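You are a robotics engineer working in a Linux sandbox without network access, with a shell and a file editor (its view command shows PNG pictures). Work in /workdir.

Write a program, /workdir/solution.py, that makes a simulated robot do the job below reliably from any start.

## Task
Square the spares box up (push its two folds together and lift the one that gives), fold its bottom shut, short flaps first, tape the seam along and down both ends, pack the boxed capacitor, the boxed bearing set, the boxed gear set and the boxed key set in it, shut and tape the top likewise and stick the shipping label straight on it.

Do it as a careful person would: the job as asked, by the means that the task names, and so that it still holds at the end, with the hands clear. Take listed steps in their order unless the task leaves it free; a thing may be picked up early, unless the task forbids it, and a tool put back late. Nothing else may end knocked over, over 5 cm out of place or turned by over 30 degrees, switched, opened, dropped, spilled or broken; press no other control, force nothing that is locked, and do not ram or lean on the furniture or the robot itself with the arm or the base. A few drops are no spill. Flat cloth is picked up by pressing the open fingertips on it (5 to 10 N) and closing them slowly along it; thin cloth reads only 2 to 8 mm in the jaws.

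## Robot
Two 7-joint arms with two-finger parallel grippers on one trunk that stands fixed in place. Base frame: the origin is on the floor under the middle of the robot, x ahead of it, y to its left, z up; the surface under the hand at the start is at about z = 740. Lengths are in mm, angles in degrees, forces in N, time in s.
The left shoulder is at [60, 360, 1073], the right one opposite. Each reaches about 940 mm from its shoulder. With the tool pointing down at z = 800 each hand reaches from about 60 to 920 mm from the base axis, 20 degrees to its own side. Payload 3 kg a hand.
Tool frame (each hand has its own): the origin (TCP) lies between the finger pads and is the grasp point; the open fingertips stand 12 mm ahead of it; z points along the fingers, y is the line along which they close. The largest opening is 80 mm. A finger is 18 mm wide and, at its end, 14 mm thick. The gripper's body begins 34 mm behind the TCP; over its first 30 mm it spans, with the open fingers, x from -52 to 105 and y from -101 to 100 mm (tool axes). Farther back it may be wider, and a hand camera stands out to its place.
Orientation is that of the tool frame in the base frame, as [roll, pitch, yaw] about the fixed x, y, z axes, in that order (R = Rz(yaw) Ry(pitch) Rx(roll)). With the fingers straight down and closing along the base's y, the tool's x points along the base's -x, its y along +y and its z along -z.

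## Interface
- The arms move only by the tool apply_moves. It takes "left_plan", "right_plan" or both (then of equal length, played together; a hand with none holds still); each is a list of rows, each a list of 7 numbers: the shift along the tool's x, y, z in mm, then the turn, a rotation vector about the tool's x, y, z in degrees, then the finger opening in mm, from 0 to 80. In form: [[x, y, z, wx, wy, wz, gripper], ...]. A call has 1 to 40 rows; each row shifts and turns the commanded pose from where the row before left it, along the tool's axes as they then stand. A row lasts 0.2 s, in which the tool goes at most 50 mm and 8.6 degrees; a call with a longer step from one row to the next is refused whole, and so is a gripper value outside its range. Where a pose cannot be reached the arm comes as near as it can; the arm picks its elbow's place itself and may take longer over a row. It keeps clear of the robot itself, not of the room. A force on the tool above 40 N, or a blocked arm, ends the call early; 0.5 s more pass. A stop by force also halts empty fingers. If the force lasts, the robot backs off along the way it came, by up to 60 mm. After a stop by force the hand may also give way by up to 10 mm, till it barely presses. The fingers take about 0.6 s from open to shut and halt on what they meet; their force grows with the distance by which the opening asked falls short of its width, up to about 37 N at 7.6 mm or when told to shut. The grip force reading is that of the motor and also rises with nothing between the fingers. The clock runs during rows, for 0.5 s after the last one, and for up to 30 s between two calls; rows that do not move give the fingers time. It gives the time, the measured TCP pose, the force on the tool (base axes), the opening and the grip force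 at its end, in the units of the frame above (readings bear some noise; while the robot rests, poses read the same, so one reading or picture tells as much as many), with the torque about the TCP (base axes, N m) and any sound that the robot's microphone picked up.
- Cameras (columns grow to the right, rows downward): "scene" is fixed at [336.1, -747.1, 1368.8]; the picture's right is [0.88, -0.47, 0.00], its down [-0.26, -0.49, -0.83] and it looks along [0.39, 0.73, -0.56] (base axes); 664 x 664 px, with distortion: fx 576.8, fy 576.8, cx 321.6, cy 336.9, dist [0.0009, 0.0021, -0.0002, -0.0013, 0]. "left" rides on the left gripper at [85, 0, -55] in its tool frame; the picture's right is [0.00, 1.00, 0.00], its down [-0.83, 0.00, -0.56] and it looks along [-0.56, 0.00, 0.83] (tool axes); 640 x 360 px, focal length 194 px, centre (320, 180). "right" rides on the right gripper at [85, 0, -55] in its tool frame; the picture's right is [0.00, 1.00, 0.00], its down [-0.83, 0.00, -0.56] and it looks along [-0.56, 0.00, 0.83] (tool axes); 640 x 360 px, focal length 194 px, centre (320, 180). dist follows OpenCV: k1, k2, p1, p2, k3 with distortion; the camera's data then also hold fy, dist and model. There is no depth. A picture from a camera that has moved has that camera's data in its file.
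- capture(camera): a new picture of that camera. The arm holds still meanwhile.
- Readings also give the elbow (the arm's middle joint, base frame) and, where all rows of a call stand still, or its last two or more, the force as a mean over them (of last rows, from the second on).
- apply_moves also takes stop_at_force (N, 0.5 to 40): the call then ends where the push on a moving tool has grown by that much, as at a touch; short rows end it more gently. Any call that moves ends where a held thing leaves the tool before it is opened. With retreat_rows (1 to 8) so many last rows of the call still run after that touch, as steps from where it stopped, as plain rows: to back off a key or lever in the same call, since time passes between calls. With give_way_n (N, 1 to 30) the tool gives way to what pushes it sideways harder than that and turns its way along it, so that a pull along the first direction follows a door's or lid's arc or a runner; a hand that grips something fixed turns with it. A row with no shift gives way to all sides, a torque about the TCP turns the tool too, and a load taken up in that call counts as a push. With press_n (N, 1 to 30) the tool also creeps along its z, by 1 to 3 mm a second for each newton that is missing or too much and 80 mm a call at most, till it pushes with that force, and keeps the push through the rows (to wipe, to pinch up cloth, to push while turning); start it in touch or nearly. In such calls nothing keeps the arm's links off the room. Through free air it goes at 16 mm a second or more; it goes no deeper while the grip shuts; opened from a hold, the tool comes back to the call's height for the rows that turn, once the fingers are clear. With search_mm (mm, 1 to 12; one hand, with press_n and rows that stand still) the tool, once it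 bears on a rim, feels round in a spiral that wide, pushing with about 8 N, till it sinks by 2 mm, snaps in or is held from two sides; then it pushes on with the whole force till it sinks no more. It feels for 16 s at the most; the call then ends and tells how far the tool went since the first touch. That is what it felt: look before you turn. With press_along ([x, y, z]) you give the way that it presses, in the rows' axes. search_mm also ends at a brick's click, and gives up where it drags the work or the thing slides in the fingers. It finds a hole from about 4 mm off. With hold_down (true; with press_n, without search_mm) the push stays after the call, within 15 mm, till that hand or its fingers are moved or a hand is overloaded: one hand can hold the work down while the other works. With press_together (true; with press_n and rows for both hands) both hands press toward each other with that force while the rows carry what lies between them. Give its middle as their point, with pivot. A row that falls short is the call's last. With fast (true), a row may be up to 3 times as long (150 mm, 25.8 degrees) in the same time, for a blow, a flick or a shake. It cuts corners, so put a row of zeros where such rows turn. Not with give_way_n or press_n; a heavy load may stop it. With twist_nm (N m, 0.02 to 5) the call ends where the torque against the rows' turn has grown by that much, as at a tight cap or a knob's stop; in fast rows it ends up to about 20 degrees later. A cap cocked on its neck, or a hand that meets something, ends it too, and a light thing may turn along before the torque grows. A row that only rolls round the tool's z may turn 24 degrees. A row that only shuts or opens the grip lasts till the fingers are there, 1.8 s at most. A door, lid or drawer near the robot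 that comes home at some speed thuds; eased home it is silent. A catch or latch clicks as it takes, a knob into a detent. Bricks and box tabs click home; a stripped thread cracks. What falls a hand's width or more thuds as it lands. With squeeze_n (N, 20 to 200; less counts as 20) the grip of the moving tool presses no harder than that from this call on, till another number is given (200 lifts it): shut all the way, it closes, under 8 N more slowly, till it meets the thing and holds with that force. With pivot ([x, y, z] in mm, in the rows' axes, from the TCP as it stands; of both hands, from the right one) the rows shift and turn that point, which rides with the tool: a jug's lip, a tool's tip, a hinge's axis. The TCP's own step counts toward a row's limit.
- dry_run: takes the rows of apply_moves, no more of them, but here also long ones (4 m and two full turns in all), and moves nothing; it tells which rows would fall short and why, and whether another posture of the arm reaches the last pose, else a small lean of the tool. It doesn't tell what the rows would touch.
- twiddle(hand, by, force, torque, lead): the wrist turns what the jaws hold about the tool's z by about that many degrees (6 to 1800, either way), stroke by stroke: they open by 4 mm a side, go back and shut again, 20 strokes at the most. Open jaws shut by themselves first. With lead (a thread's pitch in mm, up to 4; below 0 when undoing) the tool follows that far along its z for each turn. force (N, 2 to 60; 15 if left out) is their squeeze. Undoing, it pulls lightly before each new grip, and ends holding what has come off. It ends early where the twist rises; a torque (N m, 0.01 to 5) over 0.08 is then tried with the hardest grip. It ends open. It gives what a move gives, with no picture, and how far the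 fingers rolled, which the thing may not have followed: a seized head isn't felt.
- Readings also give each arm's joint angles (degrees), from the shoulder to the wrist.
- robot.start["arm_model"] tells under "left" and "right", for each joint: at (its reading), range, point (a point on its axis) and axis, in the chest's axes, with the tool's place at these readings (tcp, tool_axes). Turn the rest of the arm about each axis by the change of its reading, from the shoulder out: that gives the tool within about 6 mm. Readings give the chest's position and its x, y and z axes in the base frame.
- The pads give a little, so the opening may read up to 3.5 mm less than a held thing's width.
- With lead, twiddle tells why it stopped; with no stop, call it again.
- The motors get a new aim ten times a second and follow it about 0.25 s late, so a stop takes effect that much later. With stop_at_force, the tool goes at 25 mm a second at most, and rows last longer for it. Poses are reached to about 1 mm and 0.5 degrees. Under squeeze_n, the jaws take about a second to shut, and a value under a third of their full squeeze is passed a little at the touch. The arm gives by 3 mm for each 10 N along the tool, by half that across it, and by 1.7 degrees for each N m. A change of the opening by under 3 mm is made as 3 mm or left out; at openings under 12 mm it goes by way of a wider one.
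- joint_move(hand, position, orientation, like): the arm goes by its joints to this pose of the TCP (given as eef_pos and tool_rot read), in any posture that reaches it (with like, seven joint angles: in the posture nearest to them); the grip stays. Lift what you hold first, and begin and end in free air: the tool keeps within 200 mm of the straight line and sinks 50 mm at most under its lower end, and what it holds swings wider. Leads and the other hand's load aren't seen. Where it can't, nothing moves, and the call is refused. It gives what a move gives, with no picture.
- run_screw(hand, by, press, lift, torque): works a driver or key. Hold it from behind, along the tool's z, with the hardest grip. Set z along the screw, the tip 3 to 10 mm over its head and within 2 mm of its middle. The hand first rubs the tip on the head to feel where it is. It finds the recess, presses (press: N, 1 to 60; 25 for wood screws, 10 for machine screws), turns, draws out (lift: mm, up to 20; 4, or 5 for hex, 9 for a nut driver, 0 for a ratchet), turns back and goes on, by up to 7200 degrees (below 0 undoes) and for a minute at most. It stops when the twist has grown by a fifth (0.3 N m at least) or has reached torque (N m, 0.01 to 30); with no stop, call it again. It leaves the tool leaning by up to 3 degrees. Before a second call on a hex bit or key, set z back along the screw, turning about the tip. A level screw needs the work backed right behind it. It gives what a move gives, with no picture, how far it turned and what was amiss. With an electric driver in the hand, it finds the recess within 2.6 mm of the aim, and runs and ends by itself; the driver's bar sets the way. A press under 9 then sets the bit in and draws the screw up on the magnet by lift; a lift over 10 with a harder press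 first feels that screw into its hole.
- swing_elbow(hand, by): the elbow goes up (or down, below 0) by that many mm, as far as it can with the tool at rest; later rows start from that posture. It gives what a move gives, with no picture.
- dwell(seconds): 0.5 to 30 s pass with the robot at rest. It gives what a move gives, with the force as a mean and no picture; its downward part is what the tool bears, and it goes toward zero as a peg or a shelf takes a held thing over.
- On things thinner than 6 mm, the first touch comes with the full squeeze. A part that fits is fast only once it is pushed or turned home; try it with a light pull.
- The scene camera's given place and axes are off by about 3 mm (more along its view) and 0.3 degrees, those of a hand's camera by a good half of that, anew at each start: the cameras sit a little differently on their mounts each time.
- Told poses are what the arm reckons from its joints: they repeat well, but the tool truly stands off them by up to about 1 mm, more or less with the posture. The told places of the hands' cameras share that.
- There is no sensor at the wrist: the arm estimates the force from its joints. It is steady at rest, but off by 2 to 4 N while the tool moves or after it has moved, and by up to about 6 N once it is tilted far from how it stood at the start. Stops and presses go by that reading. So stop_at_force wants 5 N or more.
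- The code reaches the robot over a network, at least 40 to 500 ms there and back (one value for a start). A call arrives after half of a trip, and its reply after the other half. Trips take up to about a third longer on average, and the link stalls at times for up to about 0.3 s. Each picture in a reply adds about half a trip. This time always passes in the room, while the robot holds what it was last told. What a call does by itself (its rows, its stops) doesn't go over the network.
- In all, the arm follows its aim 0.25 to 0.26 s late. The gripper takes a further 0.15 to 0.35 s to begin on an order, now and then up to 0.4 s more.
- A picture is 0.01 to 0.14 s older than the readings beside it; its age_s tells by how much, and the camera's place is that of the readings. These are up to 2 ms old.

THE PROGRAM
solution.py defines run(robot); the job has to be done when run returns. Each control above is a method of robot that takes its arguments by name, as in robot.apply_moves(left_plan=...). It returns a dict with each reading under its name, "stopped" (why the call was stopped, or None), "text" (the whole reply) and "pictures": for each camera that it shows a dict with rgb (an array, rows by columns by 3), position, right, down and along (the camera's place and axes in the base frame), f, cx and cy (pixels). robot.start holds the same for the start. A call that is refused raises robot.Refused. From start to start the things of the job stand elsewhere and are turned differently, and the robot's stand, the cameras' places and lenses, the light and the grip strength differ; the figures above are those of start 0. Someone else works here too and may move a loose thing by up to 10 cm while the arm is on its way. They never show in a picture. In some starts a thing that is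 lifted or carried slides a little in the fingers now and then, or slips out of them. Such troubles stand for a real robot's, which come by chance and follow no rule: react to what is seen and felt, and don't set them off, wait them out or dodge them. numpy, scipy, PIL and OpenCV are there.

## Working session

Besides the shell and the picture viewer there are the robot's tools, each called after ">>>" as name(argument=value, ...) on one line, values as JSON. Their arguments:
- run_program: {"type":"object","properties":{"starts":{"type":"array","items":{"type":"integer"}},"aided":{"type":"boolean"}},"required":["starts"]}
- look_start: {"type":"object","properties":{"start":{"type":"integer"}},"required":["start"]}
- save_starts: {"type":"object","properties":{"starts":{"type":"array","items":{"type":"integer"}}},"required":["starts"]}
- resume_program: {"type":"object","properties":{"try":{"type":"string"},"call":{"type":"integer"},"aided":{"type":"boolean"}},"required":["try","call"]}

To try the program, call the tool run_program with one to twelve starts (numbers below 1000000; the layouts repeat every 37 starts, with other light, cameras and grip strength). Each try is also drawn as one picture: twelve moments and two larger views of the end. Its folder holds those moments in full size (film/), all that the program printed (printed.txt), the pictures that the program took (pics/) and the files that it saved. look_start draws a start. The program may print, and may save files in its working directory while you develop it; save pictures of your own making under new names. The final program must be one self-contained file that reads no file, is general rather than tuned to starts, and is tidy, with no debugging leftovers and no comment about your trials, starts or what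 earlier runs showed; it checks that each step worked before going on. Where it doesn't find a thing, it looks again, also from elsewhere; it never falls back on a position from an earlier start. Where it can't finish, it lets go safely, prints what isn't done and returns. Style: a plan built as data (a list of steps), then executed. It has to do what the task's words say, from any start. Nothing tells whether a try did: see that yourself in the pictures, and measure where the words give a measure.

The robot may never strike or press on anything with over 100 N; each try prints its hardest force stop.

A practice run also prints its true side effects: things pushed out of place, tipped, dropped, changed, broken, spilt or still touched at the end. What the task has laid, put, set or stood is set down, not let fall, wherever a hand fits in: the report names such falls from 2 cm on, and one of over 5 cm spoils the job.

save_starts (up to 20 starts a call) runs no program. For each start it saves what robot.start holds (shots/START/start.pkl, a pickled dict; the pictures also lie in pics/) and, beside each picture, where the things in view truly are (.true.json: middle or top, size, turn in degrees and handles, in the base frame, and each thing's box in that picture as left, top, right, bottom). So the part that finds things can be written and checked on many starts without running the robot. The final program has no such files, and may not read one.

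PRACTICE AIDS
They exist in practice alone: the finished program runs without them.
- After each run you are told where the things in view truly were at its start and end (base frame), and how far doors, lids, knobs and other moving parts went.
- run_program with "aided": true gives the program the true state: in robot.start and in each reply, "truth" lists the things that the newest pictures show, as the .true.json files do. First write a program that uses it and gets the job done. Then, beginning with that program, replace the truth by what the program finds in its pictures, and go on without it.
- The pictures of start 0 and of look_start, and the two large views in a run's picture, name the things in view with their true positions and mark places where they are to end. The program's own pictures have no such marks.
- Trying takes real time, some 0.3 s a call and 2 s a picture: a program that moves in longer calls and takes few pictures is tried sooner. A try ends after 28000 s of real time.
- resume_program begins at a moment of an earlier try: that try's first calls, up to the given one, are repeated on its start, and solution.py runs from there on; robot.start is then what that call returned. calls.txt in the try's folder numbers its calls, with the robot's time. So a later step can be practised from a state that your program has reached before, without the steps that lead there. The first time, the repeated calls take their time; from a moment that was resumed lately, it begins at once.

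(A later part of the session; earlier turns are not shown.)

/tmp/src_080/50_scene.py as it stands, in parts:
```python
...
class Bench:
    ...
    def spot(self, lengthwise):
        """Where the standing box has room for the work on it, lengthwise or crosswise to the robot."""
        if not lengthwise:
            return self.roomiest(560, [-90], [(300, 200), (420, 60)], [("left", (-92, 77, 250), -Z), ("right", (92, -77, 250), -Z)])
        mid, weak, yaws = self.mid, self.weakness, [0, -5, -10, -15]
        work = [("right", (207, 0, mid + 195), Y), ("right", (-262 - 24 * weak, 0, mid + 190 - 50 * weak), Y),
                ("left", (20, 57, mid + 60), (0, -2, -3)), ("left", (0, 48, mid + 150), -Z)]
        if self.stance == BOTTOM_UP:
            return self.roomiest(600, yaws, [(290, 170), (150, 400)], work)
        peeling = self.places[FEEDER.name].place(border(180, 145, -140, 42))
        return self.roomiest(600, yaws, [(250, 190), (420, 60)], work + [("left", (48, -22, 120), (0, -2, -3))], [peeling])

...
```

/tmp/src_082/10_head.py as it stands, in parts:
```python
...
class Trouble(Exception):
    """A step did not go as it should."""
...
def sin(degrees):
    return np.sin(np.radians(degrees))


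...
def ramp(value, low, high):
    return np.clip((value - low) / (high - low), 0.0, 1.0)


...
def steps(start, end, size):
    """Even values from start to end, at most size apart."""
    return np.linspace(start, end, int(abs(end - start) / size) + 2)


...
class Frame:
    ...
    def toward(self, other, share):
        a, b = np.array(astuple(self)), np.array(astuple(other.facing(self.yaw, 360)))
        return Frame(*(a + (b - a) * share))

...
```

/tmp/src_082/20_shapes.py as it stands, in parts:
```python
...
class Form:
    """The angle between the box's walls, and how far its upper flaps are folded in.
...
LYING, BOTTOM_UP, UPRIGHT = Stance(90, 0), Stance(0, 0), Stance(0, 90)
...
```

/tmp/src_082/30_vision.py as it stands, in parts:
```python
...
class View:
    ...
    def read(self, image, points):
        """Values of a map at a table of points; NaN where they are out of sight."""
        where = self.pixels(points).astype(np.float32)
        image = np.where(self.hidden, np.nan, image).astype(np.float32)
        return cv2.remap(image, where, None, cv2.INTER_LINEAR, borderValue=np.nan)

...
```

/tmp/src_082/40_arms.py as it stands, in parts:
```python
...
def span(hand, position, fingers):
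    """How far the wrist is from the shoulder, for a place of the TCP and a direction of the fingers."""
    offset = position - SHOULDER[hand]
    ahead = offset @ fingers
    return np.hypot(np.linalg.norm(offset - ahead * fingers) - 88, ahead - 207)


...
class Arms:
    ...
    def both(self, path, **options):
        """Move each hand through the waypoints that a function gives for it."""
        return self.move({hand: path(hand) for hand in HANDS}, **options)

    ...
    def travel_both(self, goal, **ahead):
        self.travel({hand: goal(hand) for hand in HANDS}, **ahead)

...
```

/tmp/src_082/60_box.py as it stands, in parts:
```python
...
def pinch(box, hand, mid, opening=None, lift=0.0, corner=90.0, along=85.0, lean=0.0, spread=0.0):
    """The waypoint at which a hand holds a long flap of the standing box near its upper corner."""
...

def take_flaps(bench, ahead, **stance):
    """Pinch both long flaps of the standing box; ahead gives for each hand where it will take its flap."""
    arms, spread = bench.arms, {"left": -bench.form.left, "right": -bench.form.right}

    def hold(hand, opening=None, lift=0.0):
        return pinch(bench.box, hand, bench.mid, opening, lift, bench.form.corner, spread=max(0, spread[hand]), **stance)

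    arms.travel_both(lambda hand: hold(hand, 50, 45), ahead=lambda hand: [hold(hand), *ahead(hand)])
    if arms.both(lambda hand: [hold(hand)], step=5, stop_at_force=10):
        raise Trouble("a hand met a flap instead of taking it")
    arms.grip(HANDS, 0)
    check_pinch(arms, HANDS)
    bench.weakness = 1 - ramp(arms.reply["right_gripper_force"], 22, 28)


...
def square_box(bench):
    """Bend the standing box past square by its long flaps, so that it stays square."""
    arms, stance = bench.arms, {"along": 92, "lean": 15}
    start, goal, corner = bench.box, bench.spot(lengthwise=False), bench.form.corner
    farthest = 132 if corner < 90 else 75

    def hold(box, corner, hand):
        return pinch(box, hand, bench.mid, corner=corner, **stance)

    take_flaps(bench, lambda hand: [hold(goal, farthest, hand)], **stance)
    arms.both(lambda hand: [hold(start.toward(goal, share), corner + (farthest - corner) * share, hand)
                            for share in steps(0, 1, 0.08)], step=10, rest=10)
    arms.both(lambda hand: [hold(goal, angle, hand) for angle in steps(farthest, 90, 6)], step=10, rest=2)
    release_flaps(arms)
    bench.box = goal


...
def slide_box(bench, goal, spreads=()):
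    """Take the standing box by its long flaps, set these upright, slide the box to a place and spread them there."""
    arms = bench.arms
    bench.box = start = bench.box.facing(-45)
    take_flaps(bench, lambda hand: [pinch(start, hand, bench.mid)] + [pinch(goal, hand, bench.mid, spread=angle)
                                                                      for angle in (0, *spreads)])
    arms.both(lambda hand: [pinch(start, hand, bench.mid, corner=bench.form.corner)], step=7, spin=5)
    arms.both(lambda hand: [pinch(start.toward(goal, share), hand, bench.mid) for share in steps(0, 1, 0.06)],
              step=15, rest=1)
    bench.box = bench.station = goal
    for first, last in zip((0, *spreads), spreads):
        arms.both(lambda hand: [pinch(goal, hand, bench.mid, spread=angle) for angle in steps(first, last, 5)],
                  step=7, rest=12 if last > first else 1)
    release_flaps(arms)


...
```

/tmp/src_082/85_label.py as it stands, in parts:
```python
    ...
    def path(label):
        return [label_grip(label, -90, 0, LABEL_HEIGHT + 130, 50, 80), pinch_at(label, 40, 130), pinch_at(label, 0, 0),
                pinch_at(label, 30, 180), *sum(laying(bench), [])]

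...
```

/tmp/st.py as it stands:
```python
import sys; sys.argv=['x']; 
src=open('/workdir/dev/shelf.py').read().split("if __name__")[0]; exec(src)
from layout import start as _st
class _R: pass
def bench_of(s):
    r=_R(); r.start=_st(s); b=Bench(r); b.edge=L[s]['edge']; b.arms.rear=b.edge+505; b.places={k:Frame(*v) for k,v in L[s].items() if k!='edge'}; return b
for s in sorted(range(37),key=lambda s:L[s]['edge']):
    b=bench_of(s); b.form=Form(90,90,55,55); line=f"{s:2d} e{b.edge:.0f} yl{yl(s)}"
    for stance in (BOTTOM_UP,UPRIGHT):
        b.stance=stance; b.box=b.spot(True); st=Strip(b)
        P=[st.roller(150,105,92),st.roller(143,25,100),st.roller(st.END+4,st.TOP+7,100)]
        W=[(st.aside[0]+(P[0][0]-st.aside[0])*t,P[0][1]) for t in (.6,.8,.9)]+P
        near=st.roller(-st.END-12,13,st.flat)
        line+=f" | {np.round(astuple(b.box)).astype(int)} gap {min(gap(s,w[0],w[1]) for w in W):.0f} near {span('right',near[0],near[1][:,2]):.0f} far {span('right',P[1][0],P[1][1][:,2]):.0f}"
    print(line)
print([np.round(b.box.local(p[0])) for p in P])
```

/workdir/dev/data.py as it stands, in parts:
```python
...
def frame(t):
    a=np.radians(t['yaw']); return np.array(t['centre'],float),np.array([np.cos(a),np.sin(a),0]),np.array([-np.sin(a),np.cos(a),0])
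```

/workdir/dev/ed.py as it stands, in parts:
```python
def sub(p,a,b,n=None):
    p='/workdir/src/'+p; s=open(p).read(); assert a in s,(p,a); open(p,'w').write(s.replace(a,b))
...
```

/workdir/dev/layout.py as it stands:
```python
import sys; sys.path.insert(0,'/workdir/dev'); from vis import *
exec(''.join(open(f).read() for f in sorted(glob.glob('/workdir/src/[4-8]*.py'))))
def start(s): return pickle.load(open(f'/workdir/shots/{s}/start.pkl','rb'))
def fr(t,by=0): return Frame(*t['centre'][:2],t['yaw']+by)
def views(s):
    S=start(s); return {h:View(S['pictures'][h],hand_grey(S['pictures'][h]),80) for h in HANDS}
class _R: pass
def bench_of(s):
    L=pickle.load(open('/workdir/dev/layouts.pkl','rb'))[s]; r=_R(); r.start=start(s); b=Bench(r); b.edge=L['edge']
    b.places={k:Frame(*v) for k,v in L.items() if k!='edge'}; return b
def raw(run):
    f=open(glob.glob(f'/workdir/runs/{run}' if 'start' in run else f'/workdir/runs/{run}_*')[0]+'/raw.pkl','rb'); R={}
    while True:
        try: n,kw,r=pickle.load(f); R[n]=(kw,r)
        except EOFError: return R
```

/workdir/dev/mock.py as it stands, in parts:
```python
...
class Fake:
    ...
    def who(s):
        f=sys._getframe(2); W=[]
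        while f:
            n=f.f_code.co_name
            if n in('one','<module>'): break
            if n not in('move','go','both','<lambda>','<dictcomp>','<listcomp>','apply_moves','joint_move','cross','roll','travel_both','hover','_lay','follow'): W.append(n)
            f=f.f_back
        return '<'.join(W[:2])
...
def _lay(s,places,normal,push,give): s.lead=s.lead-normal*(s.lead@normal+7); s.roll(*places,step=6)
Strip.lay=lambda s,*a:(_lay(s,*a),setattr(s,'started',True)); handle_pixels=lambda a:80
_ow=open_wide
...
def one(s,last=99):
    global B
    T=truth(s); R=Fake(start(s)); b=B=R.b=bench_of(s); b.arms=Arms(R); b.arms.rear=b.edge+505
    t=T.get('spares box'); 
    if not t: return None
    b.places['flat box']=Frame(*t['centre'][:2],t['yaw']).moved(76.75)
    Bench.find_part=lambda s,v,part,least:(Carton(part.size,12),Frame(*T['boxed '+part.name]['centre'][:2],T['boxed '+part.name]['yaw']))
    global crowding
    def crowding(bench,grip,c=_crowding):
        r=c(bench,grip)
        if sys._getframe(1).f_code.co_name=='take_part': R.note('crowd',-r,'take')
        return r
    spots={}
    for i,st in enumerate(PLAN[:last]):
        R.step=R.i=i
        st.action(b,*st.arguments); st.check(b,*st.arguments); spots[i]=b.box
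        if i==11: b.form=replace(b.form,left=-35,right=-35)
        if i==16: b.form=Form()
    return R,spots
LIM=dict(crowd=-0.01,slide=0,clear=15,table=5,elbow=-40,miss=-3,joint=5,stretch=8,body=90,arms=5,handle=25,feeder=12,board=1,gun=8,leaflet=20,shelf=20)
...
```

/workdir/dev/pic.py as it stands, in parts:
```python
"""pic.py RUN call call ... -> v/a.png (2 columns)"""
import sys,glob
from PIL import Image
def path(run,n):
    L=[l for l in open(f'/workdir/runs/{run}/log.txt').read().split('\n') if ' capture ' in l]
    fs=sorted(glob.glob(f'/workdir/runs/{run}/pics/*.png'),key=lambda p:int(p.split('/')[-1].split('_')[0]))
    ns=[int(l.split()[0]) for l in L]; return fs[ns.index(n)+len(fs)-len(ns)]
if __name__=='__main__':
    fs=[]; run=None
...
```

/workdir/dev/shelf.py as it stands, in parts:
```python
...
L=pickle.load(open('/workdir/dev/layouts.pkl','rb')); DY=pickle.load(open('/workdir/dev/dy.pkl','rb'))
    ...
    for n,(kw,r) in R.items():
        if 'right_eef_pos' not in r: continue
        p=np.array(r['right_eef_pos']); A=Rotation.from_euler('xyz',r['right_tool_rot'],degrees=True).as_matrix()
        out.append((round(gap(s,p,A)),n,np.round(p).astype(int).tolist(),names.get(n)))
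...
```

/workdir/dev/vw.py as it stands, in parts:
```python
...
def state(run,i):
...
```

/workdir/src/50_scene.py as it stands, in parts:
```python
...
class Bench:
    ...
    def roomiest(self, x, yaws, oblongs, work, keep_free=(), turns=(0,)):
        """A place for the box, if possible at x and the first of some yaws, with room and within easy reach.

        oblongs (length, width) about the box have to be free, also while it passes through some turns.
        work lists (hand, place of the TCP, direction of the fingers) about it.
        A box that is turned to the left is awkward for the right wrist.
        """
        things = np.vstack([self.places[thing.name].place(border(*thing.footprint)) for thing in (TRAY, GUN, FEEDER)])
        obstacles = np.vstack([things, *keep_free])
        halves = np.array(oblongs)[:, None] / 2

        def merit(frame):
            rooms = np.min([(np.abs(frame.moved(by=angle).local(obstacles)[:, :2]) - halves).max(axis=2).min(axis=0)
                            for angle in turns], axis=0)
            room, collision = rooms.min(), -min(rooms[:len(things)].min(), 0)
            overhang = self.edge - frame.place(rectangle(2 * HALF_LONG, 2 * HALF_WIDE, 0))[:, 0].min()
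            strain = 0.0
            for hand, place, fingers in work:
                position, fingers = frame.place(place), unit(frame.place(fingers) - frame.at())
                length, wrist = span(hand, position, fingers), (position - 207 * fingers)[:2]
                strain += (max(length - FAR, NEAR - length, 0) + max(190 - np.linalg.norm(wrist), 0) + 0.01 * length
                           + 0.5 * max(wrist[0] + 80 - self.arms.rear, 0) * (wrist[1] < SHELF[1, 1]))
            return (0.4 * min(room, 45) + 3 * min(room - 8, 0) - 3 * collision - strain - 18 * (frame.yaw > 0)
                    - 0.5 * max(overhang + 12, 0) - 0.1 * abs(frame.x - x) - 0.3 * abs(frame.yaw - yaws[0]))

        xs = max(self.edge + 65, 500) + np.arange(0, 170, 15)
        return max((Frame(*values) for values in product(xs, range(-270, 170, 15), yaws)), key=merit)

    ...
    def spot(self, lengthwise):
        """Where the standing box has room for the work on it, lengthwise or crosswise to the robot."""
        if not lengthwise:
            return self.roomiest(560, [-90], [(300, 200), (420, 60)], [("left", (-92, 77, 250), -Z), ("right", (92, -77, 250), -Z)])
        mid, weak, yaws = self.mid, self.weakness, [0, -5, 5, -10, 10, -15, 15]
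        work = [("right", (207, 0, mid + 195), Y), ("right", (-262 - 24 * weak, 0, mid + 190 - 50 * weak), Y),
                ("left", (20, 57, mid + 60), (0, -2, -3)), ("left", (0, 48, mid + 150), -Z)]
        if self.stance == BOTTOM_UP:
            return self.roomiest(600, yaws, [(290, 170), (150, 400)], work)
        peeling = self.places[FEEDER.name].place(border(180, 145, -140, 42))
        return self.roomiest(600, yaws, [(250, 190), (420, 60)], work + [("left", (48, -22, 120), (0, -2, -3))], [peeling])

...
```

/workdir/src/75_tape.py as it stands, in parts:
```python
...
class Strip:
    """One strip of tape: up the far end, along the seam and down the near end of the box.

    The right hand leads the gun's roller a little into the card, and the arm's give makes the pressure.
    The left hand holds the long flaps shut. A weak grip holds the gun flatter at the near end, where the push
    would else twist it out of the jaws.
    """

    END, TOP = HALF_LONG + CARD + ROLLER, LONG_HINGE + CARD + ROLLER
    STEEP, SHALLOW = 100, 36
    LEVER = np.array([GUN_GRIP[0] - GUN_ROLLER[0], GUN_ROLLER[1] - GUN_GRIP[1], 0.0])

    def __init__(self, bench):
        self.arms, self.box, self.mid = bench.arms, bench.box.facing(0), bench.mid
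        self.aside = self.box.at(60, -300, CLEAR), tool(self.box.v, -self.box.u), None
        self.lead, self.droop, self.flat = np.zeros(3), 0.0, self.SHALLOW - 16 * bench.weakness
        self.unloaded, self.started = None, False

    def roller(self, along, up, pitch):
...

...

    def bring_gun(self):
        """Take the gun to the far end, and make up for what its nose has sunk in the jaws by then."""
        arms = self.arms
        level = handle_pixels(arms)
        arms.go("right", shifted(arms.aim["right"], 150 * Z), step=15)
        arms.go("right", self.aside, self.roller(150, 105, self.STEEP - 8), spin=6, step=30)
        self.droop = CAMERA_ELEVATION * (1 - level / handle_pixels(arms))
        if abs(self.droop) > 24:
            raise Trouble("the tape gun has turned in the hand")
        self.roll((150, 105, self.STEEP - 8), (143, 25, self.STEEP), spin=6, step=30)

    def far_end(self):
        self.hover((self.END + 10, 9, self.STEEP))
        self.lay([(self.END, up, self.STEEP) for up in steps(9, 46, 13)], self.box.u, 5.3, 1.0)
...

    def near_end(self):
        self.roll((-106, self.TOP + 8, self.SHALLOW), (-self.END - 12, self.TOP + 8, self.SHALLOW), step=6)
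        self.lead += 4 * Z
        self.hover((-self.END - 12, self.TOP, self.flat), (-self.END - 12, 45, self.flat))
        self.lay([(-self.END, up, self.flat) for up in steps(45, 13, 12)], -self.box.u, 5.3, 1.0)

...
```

```bash
cd /workdir && awk '/^== 5 /{f=1} f' runs/082_start92/log.txt | grep -v "fit " | sed -E 's/apply_moves //; s/F\[[^]]*\] //g; s/ +/ /g; s/approached as far as the arm can: //' | cut -c1-190 | sed -n 1,50p; python3 - <<'E'
exec(open('/workdir/dev/vw.py').read())
R=raw('082_start92')
for n in (57,58,60,61,69,70,75,76,77,78,79,80):
    if n in R: print(n,R[n][1]['left_joint angles'],R[n][1]['left_elbow'],R[n][1]['right_joint angles'],R[n][1]['right_elbow'])
E
```

```text
== 5 turn the box lengthwise
57 t132.5 cross:777<travel:799<travel_both:810 | l [ 623.2 -111.5 1032.4] w50.0 | r [ 470.5 -277.2 1032.7] w50.0
58 t135.1 take_flaps:1272<slide_box:1309<turn_box:1322 | l [ 623.4 -111.9 987.4] w50.0 | r [ 470.6 -277.2 987.9] w50.0
59 t136.8 grip:744<take_flaps:1274<slide_box:1309 | l [ 623.4 -111.9 987.4] w2.9 | r [ 470.7 -276.9 987.6] w2.9
60 t137.6 slide_box:1311<turn_box:1322<outcome:2043 | l [ 623.4 -111.9 987.4] w2.9 | r [ 470.7 -276.9 987.5] w2.9
61 t142.2 slide_box:1312<turn_box:1322<outcome:2043 | l [ 447.2 -122.4 987.7] w2.9 | r [ 646.5 -232.6 987.6] w2.9
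 >> left hand out of reach, row 18 (row 18: the arm would meet the other arm; short by 7.0 mm and 3.0 degrees)
62 t143.8 grip:744<get_clear:2029<outcome:2048 | l [ 446.8 -122.5 987.8] w44.3 | r [ 646.6 -232.4 987.9] w2.9
63 t145.5 grip:744<get_clear:2029<outcome:2048 | l [ 446.8 -122.6 987.8] w44.3 | r [ 646.6 -232.4 987.7] w44.3
64 t146.5 get_clear:2033<outcome:2048<attempt:2054 | l [ 446. -122.9 1018.4] w44.3 | r [ 646.6 -232.5 987.6] w44.3
65 t147.2 rise:761<get_clear:2034<outcome:2048 | l [ 446. -122.7 1017.9] w44.3 | r [ 646.6 -232.4 987.7] w44.3
 >> left hand out of reach, row 1 (row 1: the arm would meet the other arm; short by 42.0 mm and 0.0 degrees)
66 t148.2 get_clear:2033<outcome:2048<attempt:2054 | l [ 446.1 -122.8 1017.9] w44.3 | r [ 646.9 -232.2 1018.3] w44.3
67 t148.9 rise:761<get_clear:2034<outcome:2048 | l [ 446.3 -122.8 1017.8] w44.3 | r [ 647.5 -232.6 1060.3] w44.3
68 t153.9 cross:777<travel:799<peer:818 | l [ 522. -68.3 1110.3] w79.9 | r [ 522.5 -319.6 1109. ] w79.9
69 t153.9 capture look:692<peer:819<views_of:937 left
70 t153.9 capture look:692<peer:819<views_of:937 right
== 6 fold the first long bottom flap
71 t162.3 joint_move swing:766<travel:798<fold_right_flap:1424 | l [ 559.8 -155. 1059.6] w79.9 | r [ 522.4 -319.7 1109. ] w79.9
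REFUSED joint_move it found no way there; nothing moved
72 t166.6 travel:803<fold_right_flap:1424<outcome:2043 | l [ 470. 338.9 1100.3] w79.9 | r [ 522.1 -320. 1109.2] w79.9
73 t168.7 travel:803<fold_right_flap:1424<outcome:2043 | l [ 470. 339.2 1100.3] w79.9 | r [ 471.5 -439.9 1099.9] w79.9
74 t170.4 joint_move swing:766<travel:806<fold_right_flap:1424 | l [ 470.2 339.7 1100.1] w79.9 | r [ 471.4 -439.9 1099.9] w79.9
75 t174.1 cross:777<travel:807<fold_right_flap:1424 | l [ 558.5 -224.7 1038.4] w79.9 | r [ 471.7 -439.9 1099.7] w79.9
REFUSED joint_move it found no way there; nothing moved
76 t176.7 cross:777<travel:807<fold_right_flap:1424 | l [ 568.6 -217.1 1037.8] w79.9 | r [ 483.6 -301.7 1086.8] w50.0
 >> right hand out of reach, row 9 (row 9: the arm would meet the other arm; short by 10.0 mm and 4.0 degrees)
77 t177.8 grip:744<get_clear:2029<outcome:2048 | l [ 568.4 -217.4 1037.7] w79.9 | r [ 483.8 -301.5 1086.7] w50.0
78 t179.6 get_clear:2033<outcome:2048<attempt:2054 | l [ 574.6 -216.8 1060.7] w79.9 | r [ 482.6 -300.7 1089.6] w50.0 STOP stopped in row 2 (right hand): the force on the tool passed its limi
 >> stopped in row 2 (right hand): the force on the tool passed its limit at 42 N (the readings are from after the stop) (hand on the other arm); the commanded pose is now the measured one
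79 t183.6 joint_move swing:766<travel:798<peer:818 | l [ 522.4 17.3 1109.8] w79.9 | r [ 483.2 -300.2 1090.1] w50.0
80 t187.3 cross:777<travel:799<peer:818 | l [ 522.8 -53.4 1110.1] w79.9 | r [ 521. -301.9 1113.6] w79.9
81 t187.3 capture look:692<peer:819<views_of:937 left
82 t187.3 capture look:692<peer:819<views_of:937 right
83 t192.2 joint_move swing:766<travel:798<fold_right_flap:1424 | l [ 559.1 -155.4 1060. ] w79.9 | r [ 521. -301.9 1113.6] w79.9
REFUSED joint_move it found no way there; nothing moved
84 t196.5 travel:803<fold_right_flap:1424<outcome:2043 | l [ 470.7 339.9 1099.4] w79.9 | r [ 521.1 -302.1 1113.8] w79.9
85 t198.2 travel:803<fold_right_flap:1424<outcome:2043 | l [ 471.2 339.7 1100.2] w79.9 | r [ 469.7 -440.6 1099. ] w79.9
86 t199.9 joint_move swing:766<travel:806<fold_right_flap:1424 | l [ 470. 340.1 1099.7] w79.9 | r [ 470.1 -440.2 1098.9] w79.9
87 t203.6 cross:777<travel:807<fold_right_flap:1424 | l [ 559.3 -225.9 1038.4] w79.9 | r [ 469.9 -440.2 1099. ] w79.9
REFUSED joint_move it found no way there; nothing moved
88 t206.6 cross:777<travel:807<fold_right_flap:1424 | l [ 568.8 -218.2 1038. ] w79.9 | r [ 483.2 -302.1 1086.8] w50.0
 >> right hand out of reach, row 9 (row 9: the arm would meet the other arm; short by 10.0 mm and 4.0 degrees)
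89 t207.8 grip:744<get_clear:2029<outcome:2048 | l [ 568.7 -218.2 1037.9] w79.9 | r [ 483.2 -302.2 1086.8] w50.0
90 t209.5 get_clear:2033<outcome:2048<attempt:2054 | l [ 572.8 -220.4 1062.6] w79.9 | r [ 483.5 -302. 1091.4] w50.0 STOP stopped in row 2 (left hand): the force on the tool passed its limit 
 >> stopped in row 2 (left hand): the force on the tool passed its limit at 41 N (the readings are from after the stop) (hand on the other arm); the commanded pose is now the measured one
REFUSED joint_move it found no way there; nothing moved
91 t213.6 travel:803<peer:818<views_of:937 | l [ 464.1 339.7 1106.5] w79.9 | r [ 483.5 -302. 1092.1] w50.0
92 t215.7 travel:803<peer:818<views_of:937 | l [ 464.2 339.7 1106.5] w79.9 | r [ 469.5 -440.1 1103. ] w79.9
93 t222.0 joint_move swing:766<travel:806<peer:818 | l [ 470.4 339.8 1099.8] w79.9 | r [ 469.9 -440.1 1103.5] w79.9
57 [12.4, 44.3, 43.0, 69.6, -29.3, 76.8, -36.5] [306.0, 249.0, 1257.0] [13.7, -19.6, -2.2, 145.5, -1.0, 54.3, -78.0] [33.1, -370.0, 1398.0]
58 [12.1, 46.0, 41.7, 73.4, -30.4, 71.5, -35.5] [313.0, 250.0, 1248.2] [13.7, -15.4, -2.4, 148.9, -0.9, 46.6, -78.1] [57.1, -364.1, 1400.0]
60 [12.1, 46.0, 41.7, 73.4, -30.3, 71.6, -35.5] [313.0, 250.0, 1248.2] [13.8, -15.3, -2.3, 148.8, -0.9, 46.7, -78.1] [57.1, -364.1, 1400.0]
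61 [19.1, 20.0, 34.9, 108.8, -14.0, 55.2, 72.8] [207.0, 259.0, 1346.9] [1.8, 14.3, 11.0, 112.8, -3.4, 53.5, -179.9] [216.0, -339.1, 1358.9]
75 [22.4, 62.7, 65.6, 49.0, -54.0, 91.5, -189.8] [305.0, 177.0, 1188.0] [-15.3, -24.0, 4.0, 139.1, 1.8, 64.4, -102.9] [10.1, -341.0, 1395.1]
76 [15.5, 61.9, 68.6, 57.1, -53.2, 84.9, -191.9] [321.9, 207.8, 1196.0] [-19.5, -37.8, 30.9, 156.7, 16.0, 32.3, -36.6] [-54.9, -273.9, 1365.9]
77 [15.4, 61.9, 68.7, 57.2, -53.1, 84.8, -191.8] [321.9, 207.8, 1196.0] [-19.3, -37.7, 30.7, 156.7, 16.2, 32.2, -36.8] [-55.0, -275.0, 1366.0]
78 [16.5, 70.7, 86.5, 50.2, -72.0, 95.8, -191.4] [324.1, 196.0, 1173.1] [-18.2, -38.0, 29.7, 157.1, 17.3, 31.6, -37.2] [-58.9, -278.1, 1366.0]
79 [14.9, 3.4, 22.2, 108.8, -1.5, 67.9, -52.5] [144.2, 305.1, 1384.1] [-18.8, -38.2, 30.3, 156.8, 16.4, 32.2, -36.8] [-59.1, -276.1, 1365.0]
80 [19.5, 12.2, 24.6, 98.1, -5.5, 70.7, -44.8] [181.1, 281.2, 1365.8] [-9.4, -16.9, 15.2, 130.0, 5.0, 66.1, -86.8] [48.0, -335.9, 1398.8]
```

```bash
cd /workdir && python3 - <<'E'
import sys; sys.path.insert(0,'dev')
from ed import sub
sub('50_scene.py','[0, -5, 5, -10, 10, -15, 15]','[0, -5, -10, -15]')
sub('50_scene.py',' - 18 * (frame.yaw > 0)','')
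sub('50_scene.py','''        A box that is turned to the left is awkward for the right wrist.
''','')
E
python3 - <<'E'
exec(open('/workdir/dev/vw.py').read())
R=raw('080_start55')
for n in (129,131,133,134):
    r=R[n][1]; A=Rotation.from_euler('xyz',r['right_tool_rot'],degrees=True).as_matrix()
    print(n,r['right_eef_pos'],r['right_joint angles'],r['right_elbow'],round(span('right',np.array(r['right_eef_pos']),A[:,2])))
b=state('080_start55',8); print(b.box,b.station,b.weakness,b.places,b.edge)
import glob
for d in sorted(glob.glob('runs/08[02]_*')):
    run=d.split('/')[-1]; out=[]
    R=raw(run); L={int(l.split()[0]):l for l in open(d+'/log.txt') if l[0].isdigit()}
    q=[(R[n][1]['right_joint angles'][3],n) for n in R if 'near_end' in L[n] or 'cut' in L[n]]
    if q:
        n=max(q)[1]; r=R[n][1]; A=Rotation.from_euler('xyz',r['right_tool_rot'],degrees=True).as_matrix()
        print(run,n,r['right_eef_pos'],r['right_joint angles'],round(span('right',np.array(r['right_eef_pos']),A[:,2])))
E
```

```text
129 [470.6, -231.2, 1089.2] [-6.7, -20.3, 0.1, 152.8, 82.6, 75.0, 11.1] [28.0, -356.0, 1398.1] 290
131 [430.1, -229.8, 1075.9] [-6.6, -27.2, -0.7, 161.3, 84.6, 74.6, 1.8] [-10.9, -352.9, 1392.0] 242
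133 [391.9, -229.8, 1058.7] [-6.7, -33.1, -2.0, 169.4, 86.7, 75.1, -8.7] [-42.9, -351.1, 1383.0] 195
134 [368.3, -229.8, 1050.6] [-22.7, -38.0, 12.0, 173.8, 90.0, 85.0, -12.5] [-53.9, -294.2, 1372.1] 171
Frame(x=np.float64(590.8071623504939), y=np.float64(-233.12619681738647), yaw=np.float64(-0.70645738197602)) Frame(x=np.int64(590), y=-225, yaw=0) 0.7166666666666668 {'flat box': Frame(x=np.float64(546.5224382302481), y=np.float64(-209.76622204988976), yaw=np.float64(-90.32027403992845)), 'picking board': Frame(x=np.float64(691.0), y=np.float64(126.5), yaw=np.float64(15.609231396151017)), 'tape gun': Frame(x=np.float64(570.0), y=np.float64(-507.0), yaw=np.float64(-10.537772139183252)), 'label': Frame(x=np.float64(796.5), y=np.float64(-353.0), yaw=np.float64(-6.272759237917938))} 387.0
080_start101 198 [394.1, -43.3, 1014.0] [-9.9, -13.6, 38.9, 163.6, 134.3, 76.4, -34.3] 242
080_start108 395 [343.8, -41.1, 991.3] [26.9, -8.4, 0.0, 166.0, 121.8, 77.7, -34.3] 221
080_start110 143 [398.1, -73.2, 1056.7] [-3.2, -19.6, 23.3, 163.3, 118.7, 78.8, -19.4] 235
080_start41 145 [314.9, 5.2, 991.8] [20.2, -11.0, 22.5, 167.2, 143.3, 73.4, -51.8] 228
080_start46 425 [348.8, -78.6, 981.5] [11.0, -3.8, 4.5, 162.7, 102.3, 85.2, -32.8] 234
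080_start55 464 [356.8, -240.4, 1054.4] [-46.3, -45.0, 30.3, 173.9, 90.4, 102.6, -11.9] 170
080_start58 149 [378.8, -174.4, 1056.5] [-14.8, -17.8, 10.2, 162.8, 87.2, 95.0, -19.0] 233
080_start60 439 [352.5, -29.2, 985.0] [-28.7, -19.4, 65.8, 168.1, 143.0, 84.4, -27.6] 227
080_start63 385 [272.2, 8.4, 977.9] [8.3, -7.3, 31.5, 166.9, 126.4, 81.6, -35.7] 220
080_start74 146 [374.3, -19.0, 1054.8] [8.6, -20.2, 25.9, 163.6, 135.8, 70.2, -23.3] 241
080_start93 135 [345.6, -19.6, 1066.3] [-1.0, -22.1, 30.2, 162.9, 118.3, 81.7, -16.4] 238
082_start105 128 [407.1, -112.2, 1063.8] [-8.6, -21.2, 20.2, 163.6, 110.6, 82.6, -17.3] 231
082_start75 169 [354.2, -26.1, 1063.2] [-24.0, -30.1, 52.1, 164.0, 124.0, 92.0, -12.2] 239
082_start76 385 [342.8, -63.0, 976.1] [15.1, -4.5, 5.2, 164.9, 111.4, 82.8, -35.3] 224
082_start77 143 [344.3, -15.9, 1033.9] [7.6, -21.4, 31.0, 167.4, 139.7, 72.1, -28.7] 224
082_start78 149 [347.9, -21.4, 1054.5] [11.9, -17.9, 17.1, 162.5, 116.8, 77.4, -20.5] 238
082_start79 153 [262.8, 60.8, 1037.0] [29.8, -19.8, 29.3, 164.9, 156.1, 63.3, -32.3] 247
082_start83 407 [301.9, -6.9, 913.8] [29.1, 8.0, 7.8, 165.7, 136.9, 84.3, -66.1] 236
082_start87 414 [315.1, -16.9, 983.8] [12.5, -11.7, 26.6, 169.9, 140.4, 77.0, -36.3] 213
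082_start88 145 [368.9, -189.8, 1053.2] [-17.8, -18.0, 9.6, 163.8, 84.2, 97.4, -20.3] 226
082_start91 142 [407.7, -52.2, 1053.7] [-0.9, -15.8, 24.0, 160.1, 121.3, 76.2, -21.0] 253
```

```bash
cd /workdir && python3 - <<'E'
exec(open('/workdir/dev/vw.py').read())
for d in sorted(glob.glob('runs/08[02]_*')):
    run=d.split('/')[-1]
    R=raw(run); L={int(l.split()[0]):l for l in open(d+'/log.txt') if l[0].isdigit()}
    q=[n for n in R if 'near_end' in L[n]]
    if q:
        b=state(run,8)
        print(run,round(b.weakness,2),[round(np.degrees(np.arcsin(-Rotation.from_euler('xyz',R[n][1]['right_tool_rot'],degrees=True).as_matrix()[2,2]/sin(36-16*b.weakness)))) for n in (q[2:3]+q[-1:])])
E
cat > /tmp/st2.py <<'E'
exec(open('/tmp/st.py').read().split('for s in sorted')[0])
for s in sorted(range(37),key=lambda s:L[s]['edge']):
    b=bench_of(s); b.form=Form(90,90,55,55); line=f"{s:2d} e{b.edge:.0f}"
    for stance in (BOTTOM_UP,UPRIGHT):
      for w,d in ((0,10),(.5,15),(1,19)):
        b.weakness=w; b.stance=stance; b.box=b.spot(True); st=Strip(b); st.droop=d
        N=[st.roller(-st.END-12,u,st.flat) for u in (st.TOP,13)]+[st.roller(-st.END-12,st.TOP+8,st.SHALLOW)]
        F=[st.roller(150,105,92),st.roller(143,25,100)]
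        line+=f" |{np.round(astuple(b.box)).astype(int)} {min(span('right',n[0],n[1][:,2]) for n in N):.0f} {max(span('right',n[0],n[1][:,2]) for n in F):.0f}".replace('  ',' ')
    print(line)
E
cd dev && python3 /tmp/st2.py
```

```text
080_start101 0.4 [0, 1]
080_start108 0.0 [1, 0]
080_start110 0.0 [0, 0]
080_start41 0.95 [1, 1]
080_start46 0.0 [0, 0]
080_start55 0.72 [27, 30]
080_start58 0.0 [1, -1]
080_start60 0.0 [0, 1]
080_start63 0.0 [1, 0]
080_start74 0.0 [-1, 0]
080_start93 0.0 [0, 0]
082_start105 0.0 [1, 1]
082_start75 0.0 [0, 1]
082_start76 0.18 [0, 0]
082_start77 0.2 [0, 1]
082_start78 0.0 [1, 0]
082_start79 0.0 [0, 0]
082_start83 0.97 [1, 1]
082_start87 0.72 [1, 0]
082_start88 0.0 [0, 0]
082_start91 0.0 [0, 0]
13 e335 |[ 635 -150 -15] 204 642 |[ 635 -150 -15] 196 646 |[ 635 -150 -15] 196 650 |[590 -60 -15] 248 603 |[590 -60 -15] 254 606 |[590 -60 -10] 229 629
23 e335 |[620 -90 -15] 234 628 |[620 -90 -15] 234 632 |[620 -75 -15] 249 637 |[605 -90 -15] 232 616 |[605 -90 -15] 236 618 |[605 -90 -15] 238 621
 0 e385 |[620 -90 -15] 234 628 |[605 -75 -15] 239 618 |[605 -75 -15] 240 622 |[590 -15  0] 225 671 |[590 -15  0] 217 674 |[590 -15  0] 215 676
 3 e385 |[605 -75 -15] 237 614 |[605 -75 -15] 239 618 |[605 -75 -15] 240 622 |[590  0  0] 236 675 |[590  0  0] 229 677 |[590  0  0] 228 680
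 4 e385 |[605 -30  0] 220 681 |[605 -30 -5] 223 665 |[605 -45 -10] 241 646 |[590 60  0] 282 691 |[590 60  0] 279 693 |[590 60  0] 280 696
 5 e385 |[515 15 -10] 253 562 |[515 15 -10] 253 566 |[515 15 -10] 251 570 |[575 120 -10] 378 656 |[575 120 -10] 385 659 |[575 120 -10] 380 661
 8 e385 |[605 -30  0] 220 681 |[575 -45 -15] 250 592 |[575 -45 -15] 249 596 |[590 75 -5] 315 675 |[590 75 -5] 319 678 |[590 75 -5] 322 680
 9 e385 |[500 60  0] 236 604 |[500 60  0] 239 608 |[530 -30 -15] 240 554 |[590 -45 -10] 236 626 |[590 -45 -10] 239 628 |[575 -45 -10] 235 616
15 e385 |[545 15 -5] 236 612 |[545 30 -5] 252 620 |[545 30 -5] 253 624 |[545 150  0] 342 683 |[545 150  0] 346 686 |[545 150  0] 350 689
18 e385 |[ 590 -210  0] 162 657 |[ 590 -210  0] 127 661 |[ 590 -210  0] 99 664 |[ 635 -120  -5] 210 684 |[ 635 -120  -5] 194 686 |[ 635 -120  -5] 186 688
21 e385 |[ 620 -165  0] 187 685 |[ 620 -165  0] 154 689 |[ 620 -165  0] 130 692 |[620 -75 -5] 219 672 |[620 -75 -5] 210 674 |[605 -75 -10] 223 642
26 e385 |[515 30 -5] 239 587 |[515 30 -5] 241 591 |[515 60  0] 244 626 |[530 30  0] 226 625 |[530 30  0] 228 627 |[530 30  0] 231 630
34 e385 |[ 650 -135 -15] 225 657 |[ 650 -135 -15] 217 661 |[ 650 -135 -15] 217 665 |[605 -60 -5] 217 659 |[605 -60 -10] 234 641 |[605 -60 -5] 210 664
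36 e385 |[ 650 -120 -15] 234 657 |[ 650 -120 -15] 228 661 |[ 650 -120 -15] 229 665 |[575  0  0] 226 660 |[575  0  0] 221 663 |[575  0  0] 221 665
16 e435 |[605 -30  0] 220 681 |[590 -15 -5] 228 653 |[605 -15 -5] 237 672 |[560 60  0] 266 662 |[560 60  0] 267 665 |[575 75  0] 288 687
19 e435 |[605 -15  0] 230 684 |[605 -15  0] 215 688 |[605 -15 -5] 237 672 |[590 60  0] 282 691 |[590 60  0] 279 693 |[590 60  0] 280 696
20 e435 |[620 -45  0] 224 693 |[605 -45 -10] 236 642 |[605 -45 -10] 241 646 |[590 60  0] 282 691 |[590 60  0] 279 693 |[590 60  0] 280 696
22 e435 |[ 650 -135  -5] 212 696 |[ 665 -135 -10] 210 696 |[ 665 -120 -10] 212 700 |[590 -30  0] 215 668 |[605 -30  0] 215 686 |[605 -30  0] 211 688
24 e435 |[590  0  0] 230 672 |[605  0  0] 227 691 |[605  0  0] 222 695 |[560 135  0] 333 690 |[560 135  0] 336 693 |[560 135  0] 340 696
25 e435 |[620 -90 -15] 234 628 |[605 -75 -15] 239 618 |[605 -75 -15] 240 622 |[590 15  0] 247 678 |[590 15  0] 241 681 |[590 15  0] 240 683
27 e435 |[ 650 -135  -5] 212 696 |[ 650 -120 -15] 228 661 |[ 650 -120 -15] 229 665 |[605 -45  0] 217 681 |[605 -45  0] 205 683 |[605 -45  0] 200 685
32 e435 |[ 635 -105 -15] 233 642 |[ 635 -105 -15] 230 646 |[ 635 -105 -15] 234 650 |[590 15  0] 247 678 |[590 15  0] 241 681 |[590 15  0] 240 683
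 1 e485 |[610 -30  0] 224 686 |[610 -30  0] 207 690 |[610 -15  0] 212 696 |[610 75 -5] 325 694 |[610 75 -5] 326 696 |[610 75 -5] 330 699
 2 e485 |[ 640 -165  0] 207 705 |[ 640 -165  0] 174 709 |[ 640 -165  0] 149 712 |[610 -60  0] 213 683 |[610 -60  0] 199 686 |[610 -60  0] 192 688
 6 e485 |[625 -75  0] 213 694 |[640 -75 -5] 213 694 |[625 -90 -15] 240 641 |[610 -15  0] 240 691 |[610 -15  0] 229 693 |[610 -15  0] 226 696
 7 e485 |[610  0  0] 244 692 |[610  0  0] 230 696 |[610 -15  0] 212 696 |[610 135 -15] 433 673 |[610 135 -15] 438 675 |[610 135 -15] 429 678
10 e485 |[610 -30  0] 224 686 |[610 -15  0] 218 693 |[610 -15  0] 212 696 |[610 -15  0] 240 691 |[610 -15  0] 229 693 |[610 -15  0] 226 696
11 e485 |[625 -75 -10] 229 655 |[640 -75 -10] 232 674 |[640 -75 -10] 231 677 |[610 -15  0] 240 691 |[610 -15  0] 229 693 |[610 -15  0] 226 696
12 e485 |[610  0  0] 244 692 |[610  0  0] 230 696 |[610 -15  0] 212 696 |[610 -15  0] 240 691 |[610 -15  0] 229 693 |[610 -15  0] 226 696
14 e485 |[610 -30  0] 224 686 |[610 -30  0] 207 690 |[610 -30  0] 200 694 |[ 625 -120  0] 204 693 |[ 625 -105  0] 188 696 |[ 625 -105  0] 176 698
28 e485 |[625 -60  0] 220 696 |[625 -60 -10] 234 660 |[625 -60 -10] 237 664 |[610 -15  0] 240 691 |[610 -15  0] 229 693 |[610 -15  0] 226 696
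29 e485 |[625 -75  0] 213 694 |[625 -60 -10] 234 660 |[625 -60 -10] 237 664 |[610 -15  0] 240 691 |[610 -15  0] 229 693 |[610 -15  0] 226 696
30 e485 |[610 -45  0] 215 683 |[625 -45 -5] 223 682 |[625 -45 -5] 220 686 |[610 45 -5] 300 685 |[610 45 -5] 300 688 |[610 45 -5] 302 690
33 e485 |[ 625 -210  0] 196 692 |[ 625 -210  0] 161 696 |[ 625 -210  0] 133 699 |[ 625 -150  0] 198 692 |[ 625 -150  0] 174 694 |[ 625 -150  0] 159 696
35 e485 |[ 640 -150  0] 208 705 |[ 655 -135 -15] 220 666 |[625 -90 -15] 240 641 |[610 -60  0] 213 683 |[610 -60  0] 199 686 |[610 -60  0] 192 688
17 e535 |[ 660 -105 -10] 238 688 |[ 660 -105 -10] 224 692 |[ 660 -105 -10] 219 695 |[675  0 -15] 345 696 |[675  0 -15] 348 699 |[675  0 -15] 351 701
31 e535 |[ 660 -150 -10] 217 687 |[ 660 -135 -10] 206 691 |[ 660 -135 -15] 223 675 |[675 -75 -15] 289 686 |[675 -75 -15] 288 689 |[675 -75 -15] 289 691
```

```bash
cd /workdir && python3 - <<'E'
import sys; sys.path.insert(0,'dev')
from ed import sub
sub('75_tape.py','''    def bring_gun(self):''','''    def is_cramped(self, pitch):
        position, axes, _ = self.roller(-self.END - 12, 45, pitch)
        return span("right", position, axes[:, 2]) < 182

    def bring_gun(self):''')
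sub('75_tape.py','''            raise Trouble("the tape gun has turned in the hand")
''','''            raise Trouble("the tape gun has turned in the hand")
        while self.flat < 56 and self.is_cramped(self.flat):
            self.flat += 2
        self.shallow = max(self.shallow, self.flat)
''')
sub('75_tape.py','''        self.lead, self.droop, self.flat = np.zeros(3), 0.0, self.SHALLOW - 16 * bench.weakness
''','''        self.shallow, self.flat = 36, 36 - 16 * bench.weakness
        self.lead, self.droop = np.zeros(3), 0.0
''')
sub('75_tape.py','    STEEP, SHALLOW = 100, 36\n','    STEEP = 100\n')
s=open('src/75_tape.py').read().replace('self.SHALLOW','self.shallow'); open('src/75_tape.py','w').write(s)
sub('75_tape.py','''    would else twist it out of the jaws.
''','''    would else twist it out of the jaws, as far as the wrist has room before the shoulder.
''')
sub('60_box.py','''def take_flaps(bench, ahead, **stance):
    """Pinch both long flaps of the standing box; ahead gives for each hand where it will take its flap."""
    arms, spread = bench.arms, {"left": -bench.form.left, "right": -bench.form.right}

    def hold(hand, opening=None, lift=0.0):
        return pinch(bench.box, hand, bench.mid, opening, lift, bench.form.corner, spread=max(0, spread[hand]), **stance)

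    arms.travel_both(lambda hand: hold(hand, 50, 45), ahead=lambda hand: [hold(hand), *ahead(hand)])
    if arms.both(lambda hand: [hold(hand)], step=5, stop_at_force=10):
''','''def take_flaps(bench, hold, ahead):
    """Pinch both long flaps of the standing box, at the waypoints that hold gives for a box and a hand.

    ahead gives for each hand where it will take its flap.
    """
    arms, spread = bench.arms, {"left": -bench.form.left, "right": -bench.form.right}

    def first(hand, **options):
        return hold(bench.box, hand, corner=bench.form.corner, spread=max(0, spread[hand] - 6), **options)

    arms.travel_both(lambda hand: first(hand, opening=54, lift=45), ahead=lambda hand: [first(hand), *ahead(hand)])
    if arms.both(lambda hand: [first(hand)], step=5, stop_at_force=10):
''')
sub('60_box.py','''    arms, stance = bench.arms, {"along": 92, "lean": 15}
    start, goal, corner = bench.box, bench.spot(lengthwise=False), bench.form.corner
    farthest = 132 if corner < 90 else 75

    def hold(box, corner, hand):
        return pinch(box, hand, bench.mid, corner=corner, **stance)

    take_flaps(bench, lambda hand: [hold(goal, farthest, hand)], **stance)
    arms.both(lambda hand: [hold(start.toward(goal, share), corner + (farthest - corner) * share, hand)
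                            for share in steps(0, 1, 0.08)], step=10, rest=10)
    arms.both(lambda hand: [hold(goal, angle, hand) for angle in steps(farthest, 90, 6)], step=10, rest=2)
''','''    arms, hold = bench.arms, partial(pinch, mid=bench.mid, along=92, lean=15)
    start, goal, corner = bench.box, bench.spot(lengthwise=False), bench.form.corner
    farthest = 132 if corner < 90 else 75
    take_flaps(bench, hold, lambda hand: [hold(goal, hand, corner=farthest)])
    arms.both(lambda hand: [hold(start.toward(goal, share), hand, corner=corner + (farthest - corner) * share)
                            for share in steps(0, 1, 0.08)], step=10, rest=10)
    arms.both(lambda hand: [hold(goal, hand, corner=angle) for angle in steps(farthest, 90, 6)], step=10, rest=2)
''')
sub('60_box.py','''    take_flaps(bench, lambda hand: [pinch(start, hand, bench.mid)] + [pinch(goal, hand, bench.mid, spread=angle)
                                                                      for angle in (0, *spreads)])
    arms.both(lambda hand: [pinch(start, hand, bench.mid, corner=bench.form.corner)], step=7, spin=5)
    arms.both(lambda hand: [pinch(start.toward(goal, share), hand, bench.mid) for share in steps(0, 1, 0.06)],
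              step=15, rest=1)
    bench.box = bench.station = goal
    for first, last in zip((0, *spreads), spreads):
        arms.both(lambda hand: [pinch(goal, hand, bench.mid, spread=angle) for angle in steps(first, last, 5)],
                  step=7, rest=12 if last > first else 1)
''','''    farthest = max(span("left", pinch(box, "left", bench.mid, lift=45)[0], -Z) for box in (start, goal))

    def hold(box, hand, **options):
        return pinch(box, hand, bench.mid, lean=18 * ramp(farthest, 660, 700) * (hand == "left"), **options)

    take_flaps(bench, hold, lambda hand: [hold(start, hand)] + [hold(goal, hand, spread=angle) for angle in (0, *spreads)])
    arms.both(lambda hand: [hold(start, hand, corner=bench.form.corner)], step=7, spin=5)
    arms.both(lambda hand: [hold(start.toward(goal, share), hand) for share in steps(0, 1, 0.06)], step=15, rest=1)
    bench.box = bench.station = goal
    for first, last in zip((0, *spreads), spreads):
        arms.both(lambda hand: [hold(goal, hand, spread=angle) for angle in steps(first, last, 5)],
                  step=7, rest=12 if last > first else 1)
''')
s=open('dev/mock.py').read()
s=s.replace("        if i==16: b.form=Form()\n","        if i==16: b.form=Form(90,0,-12,-12)\n        if i==17: b.form=Form(90,65,-12,-12)\n        if i==18: b.form=Form(90,65)\n")
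s=s.replace("handle_pixels=lambda a:80","_hp=iter([80,80*float(__import__('os').environ.get('DR',1))]*999); handle_pixels=lambda a:next(_hp)")
open('dev/mock.py','w').write(s)
E
dev/build.sh dev 11 2 080_start55 8; (OMP_NUM_THREADS=1 python3 dev/mock.py > /tmp/mock_a.txt 2>&1; DR=2.2 GF=20 OMP_NUM_THREADS=1 python3 dev/mock.py > /tmp/mock_b.txt 2>&1) &
```

```text
resume 080_start55 call 86
```

>>> resume_program(try="080_start55", call=86)

```text
start 55: the program ran to its end; ended at 582 s after 189 calls; force stops 1, the hardest at 50 N; side effects: none; picture: runs/083_start55/film.png
truly, at the start (base frame, mm): spares box middle [583.0, -135.0, 742.0], turned -96.0 degrees; boxed capacitor middle [724.0, 195.0, 767.0], turned -167.0 degrees; spares box inside top [538.0, -131.0, 818.0], turned -96.0 degrees; boxed bearing set middle [624.0, 172.0, 766.0], turned -162.0 degrees; boxed gear set middle [750.0, 93.0, 769.0], turned -172.0 degrees; boxed key set middle [653.0, 61.0, 765.0], turned -155.0 degrees; shipping label middle [797.0, -350.0, 815.0], turned -95.0 degrees; spares box back wall middle [567.0, -285.0, 751.0], turned to 178.0 degrees (shut 90.0, open 0.0); spares box back bottom flap middle [479.0, -275.0, 751.0], turned to 0.0 degrees (shut 90.0, open 0.0); spares box right wall middle [564.0, -320.0, 744.0], turned to 2.0 degrees (shut 90.0, open 0.0); spares box right bottom flap middle [479.0, -311.0, 744.0], turned to -0.0 degrees (shut 90.0, open 0.0); spares box back top flap middle [656.0, -294.0, 751.0], turned to 0.0 degrees (shut 90.0, open 0.0); spares box right top flap middle [648.0, -328.0, 744.0], turned to -0.0 degrees (shut 90.0, open 0.0); red tape gun middle [571.0, -505.0, 769.0], turned -11.0 degrees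; spares box front bottom flap middle [494.0, -126.0, 742.0], turned to 0.0 degrees (shut 90.0, open 0.0); spares box left wall middle [586.0, -100.0, 748.0], turned to 2.0 degrees (shut 90.0, open 0.0)
truly, at the end (base frame, mm): spares box middle [604.0, -309.0, 793.0], turned -178.0 degrees; boxed capacitor middle [724.0, 195.0, 767.0], turned -167.0 degrees; boxed bearing set middle [624.0, 172.0, 766.0], turned -162.0 degrees; boxed gear set middle [750.0, 93.0, 769.0], turned -172.0 degrees; boxed key set middle [653.0, 61.0, 765.0], turned -155.0 degrees; shipping label middle [797.0, -350.0, 815.0], turned -95.0 degrees; spares box back top flap middle [593.0, -155.0, 881.0], turned to 0.3 degrees (shut 90.0, open 0.0); spares box front top flap middle [604.0, -308.0, 882.0], turned to 1.1 degrees (shut 90.0, open 0.0); spares box right top flap middle [487.0, -236.0, 878.0], turned to -0.0 degrees (shut 90.0, open 0.0); spares box left top flap middle [710.0, -228.0, 878.0], turned to 0.0 degrees (shut 90.0, open 0.0); spares box back wall middle [593.0, -156.0, 792.0], turned to 92.5 degrees (shut 90.0, open 0.0); spares box right wall middle [487.0, -236.0, 793.0], turned to 87.5 degrees (shut 90.0, open 0.0); spares box left wall middle [710.0, -229.0, 793.0], turned to 87.5 degrees (shut 90.0, open 0.0); spares box back bottom flap middle [594.0, -194.0, 742.0], turned to 90.1 degrees (shut 90.0, open 0.0); spares box front bottom flap middle [603.0, -271.0, 742.0], turned to 89.8 degrees (shut 90.0, open 0.0); red tape gun middle [556.0, -526.0, 769.0], turned 1.0 degrees
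truly, parts that move: spares box back wall turns from 90 (shut) to 0 (open) degrees: 178 at the start, 45.2 to 178 on the way, 92.5 at the end; spares box back bottom flap turns from 90 (shut) to 0 (open) degrees: 0 at the start, -8.3 to 90.2 on the way, 90.1 at the end; spares box right wall turns from 90 (shut) to 0 (open) degrees: 2 at the start, 2 to 134.8 on the way, 87.5 at the end; spares box right bottom flap turns from 90 (shut) to 0 (open) degrees: -0 at the start, -1.9 to 115.2 on the way, 89.8 at the end; spares box back top flap turns from 90 (shut) to 0 (open) degrees: 0 at the start, 0 to 3.1 on the way, 0.3 at the end; spares box right top flap turns from 90 (shut) to 0 (open) degrees: -0 at the start, -0 to -0 on the way, -0 at the end; spares box front bottom flap turns from 90 (shut) to 0 (open) degrees: 0 at the start, -0.6 to 90.3 on the way, 89.8 at the end; spares box left wall turns from 90 (shut) to 0 (open) degrees: 2 at the start, 2 to 134.8 on the way, 87.5 at the end
tape the bottom: the right hand stopped (stopped in row 2 (right hand): the force on the tool passed its limit at 50 N (the readings are from after the stop); the commanded pose is now the measured one)
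tape the bottom: the right hand stopped (out of reach)
end 10@263 turn it over t581
```

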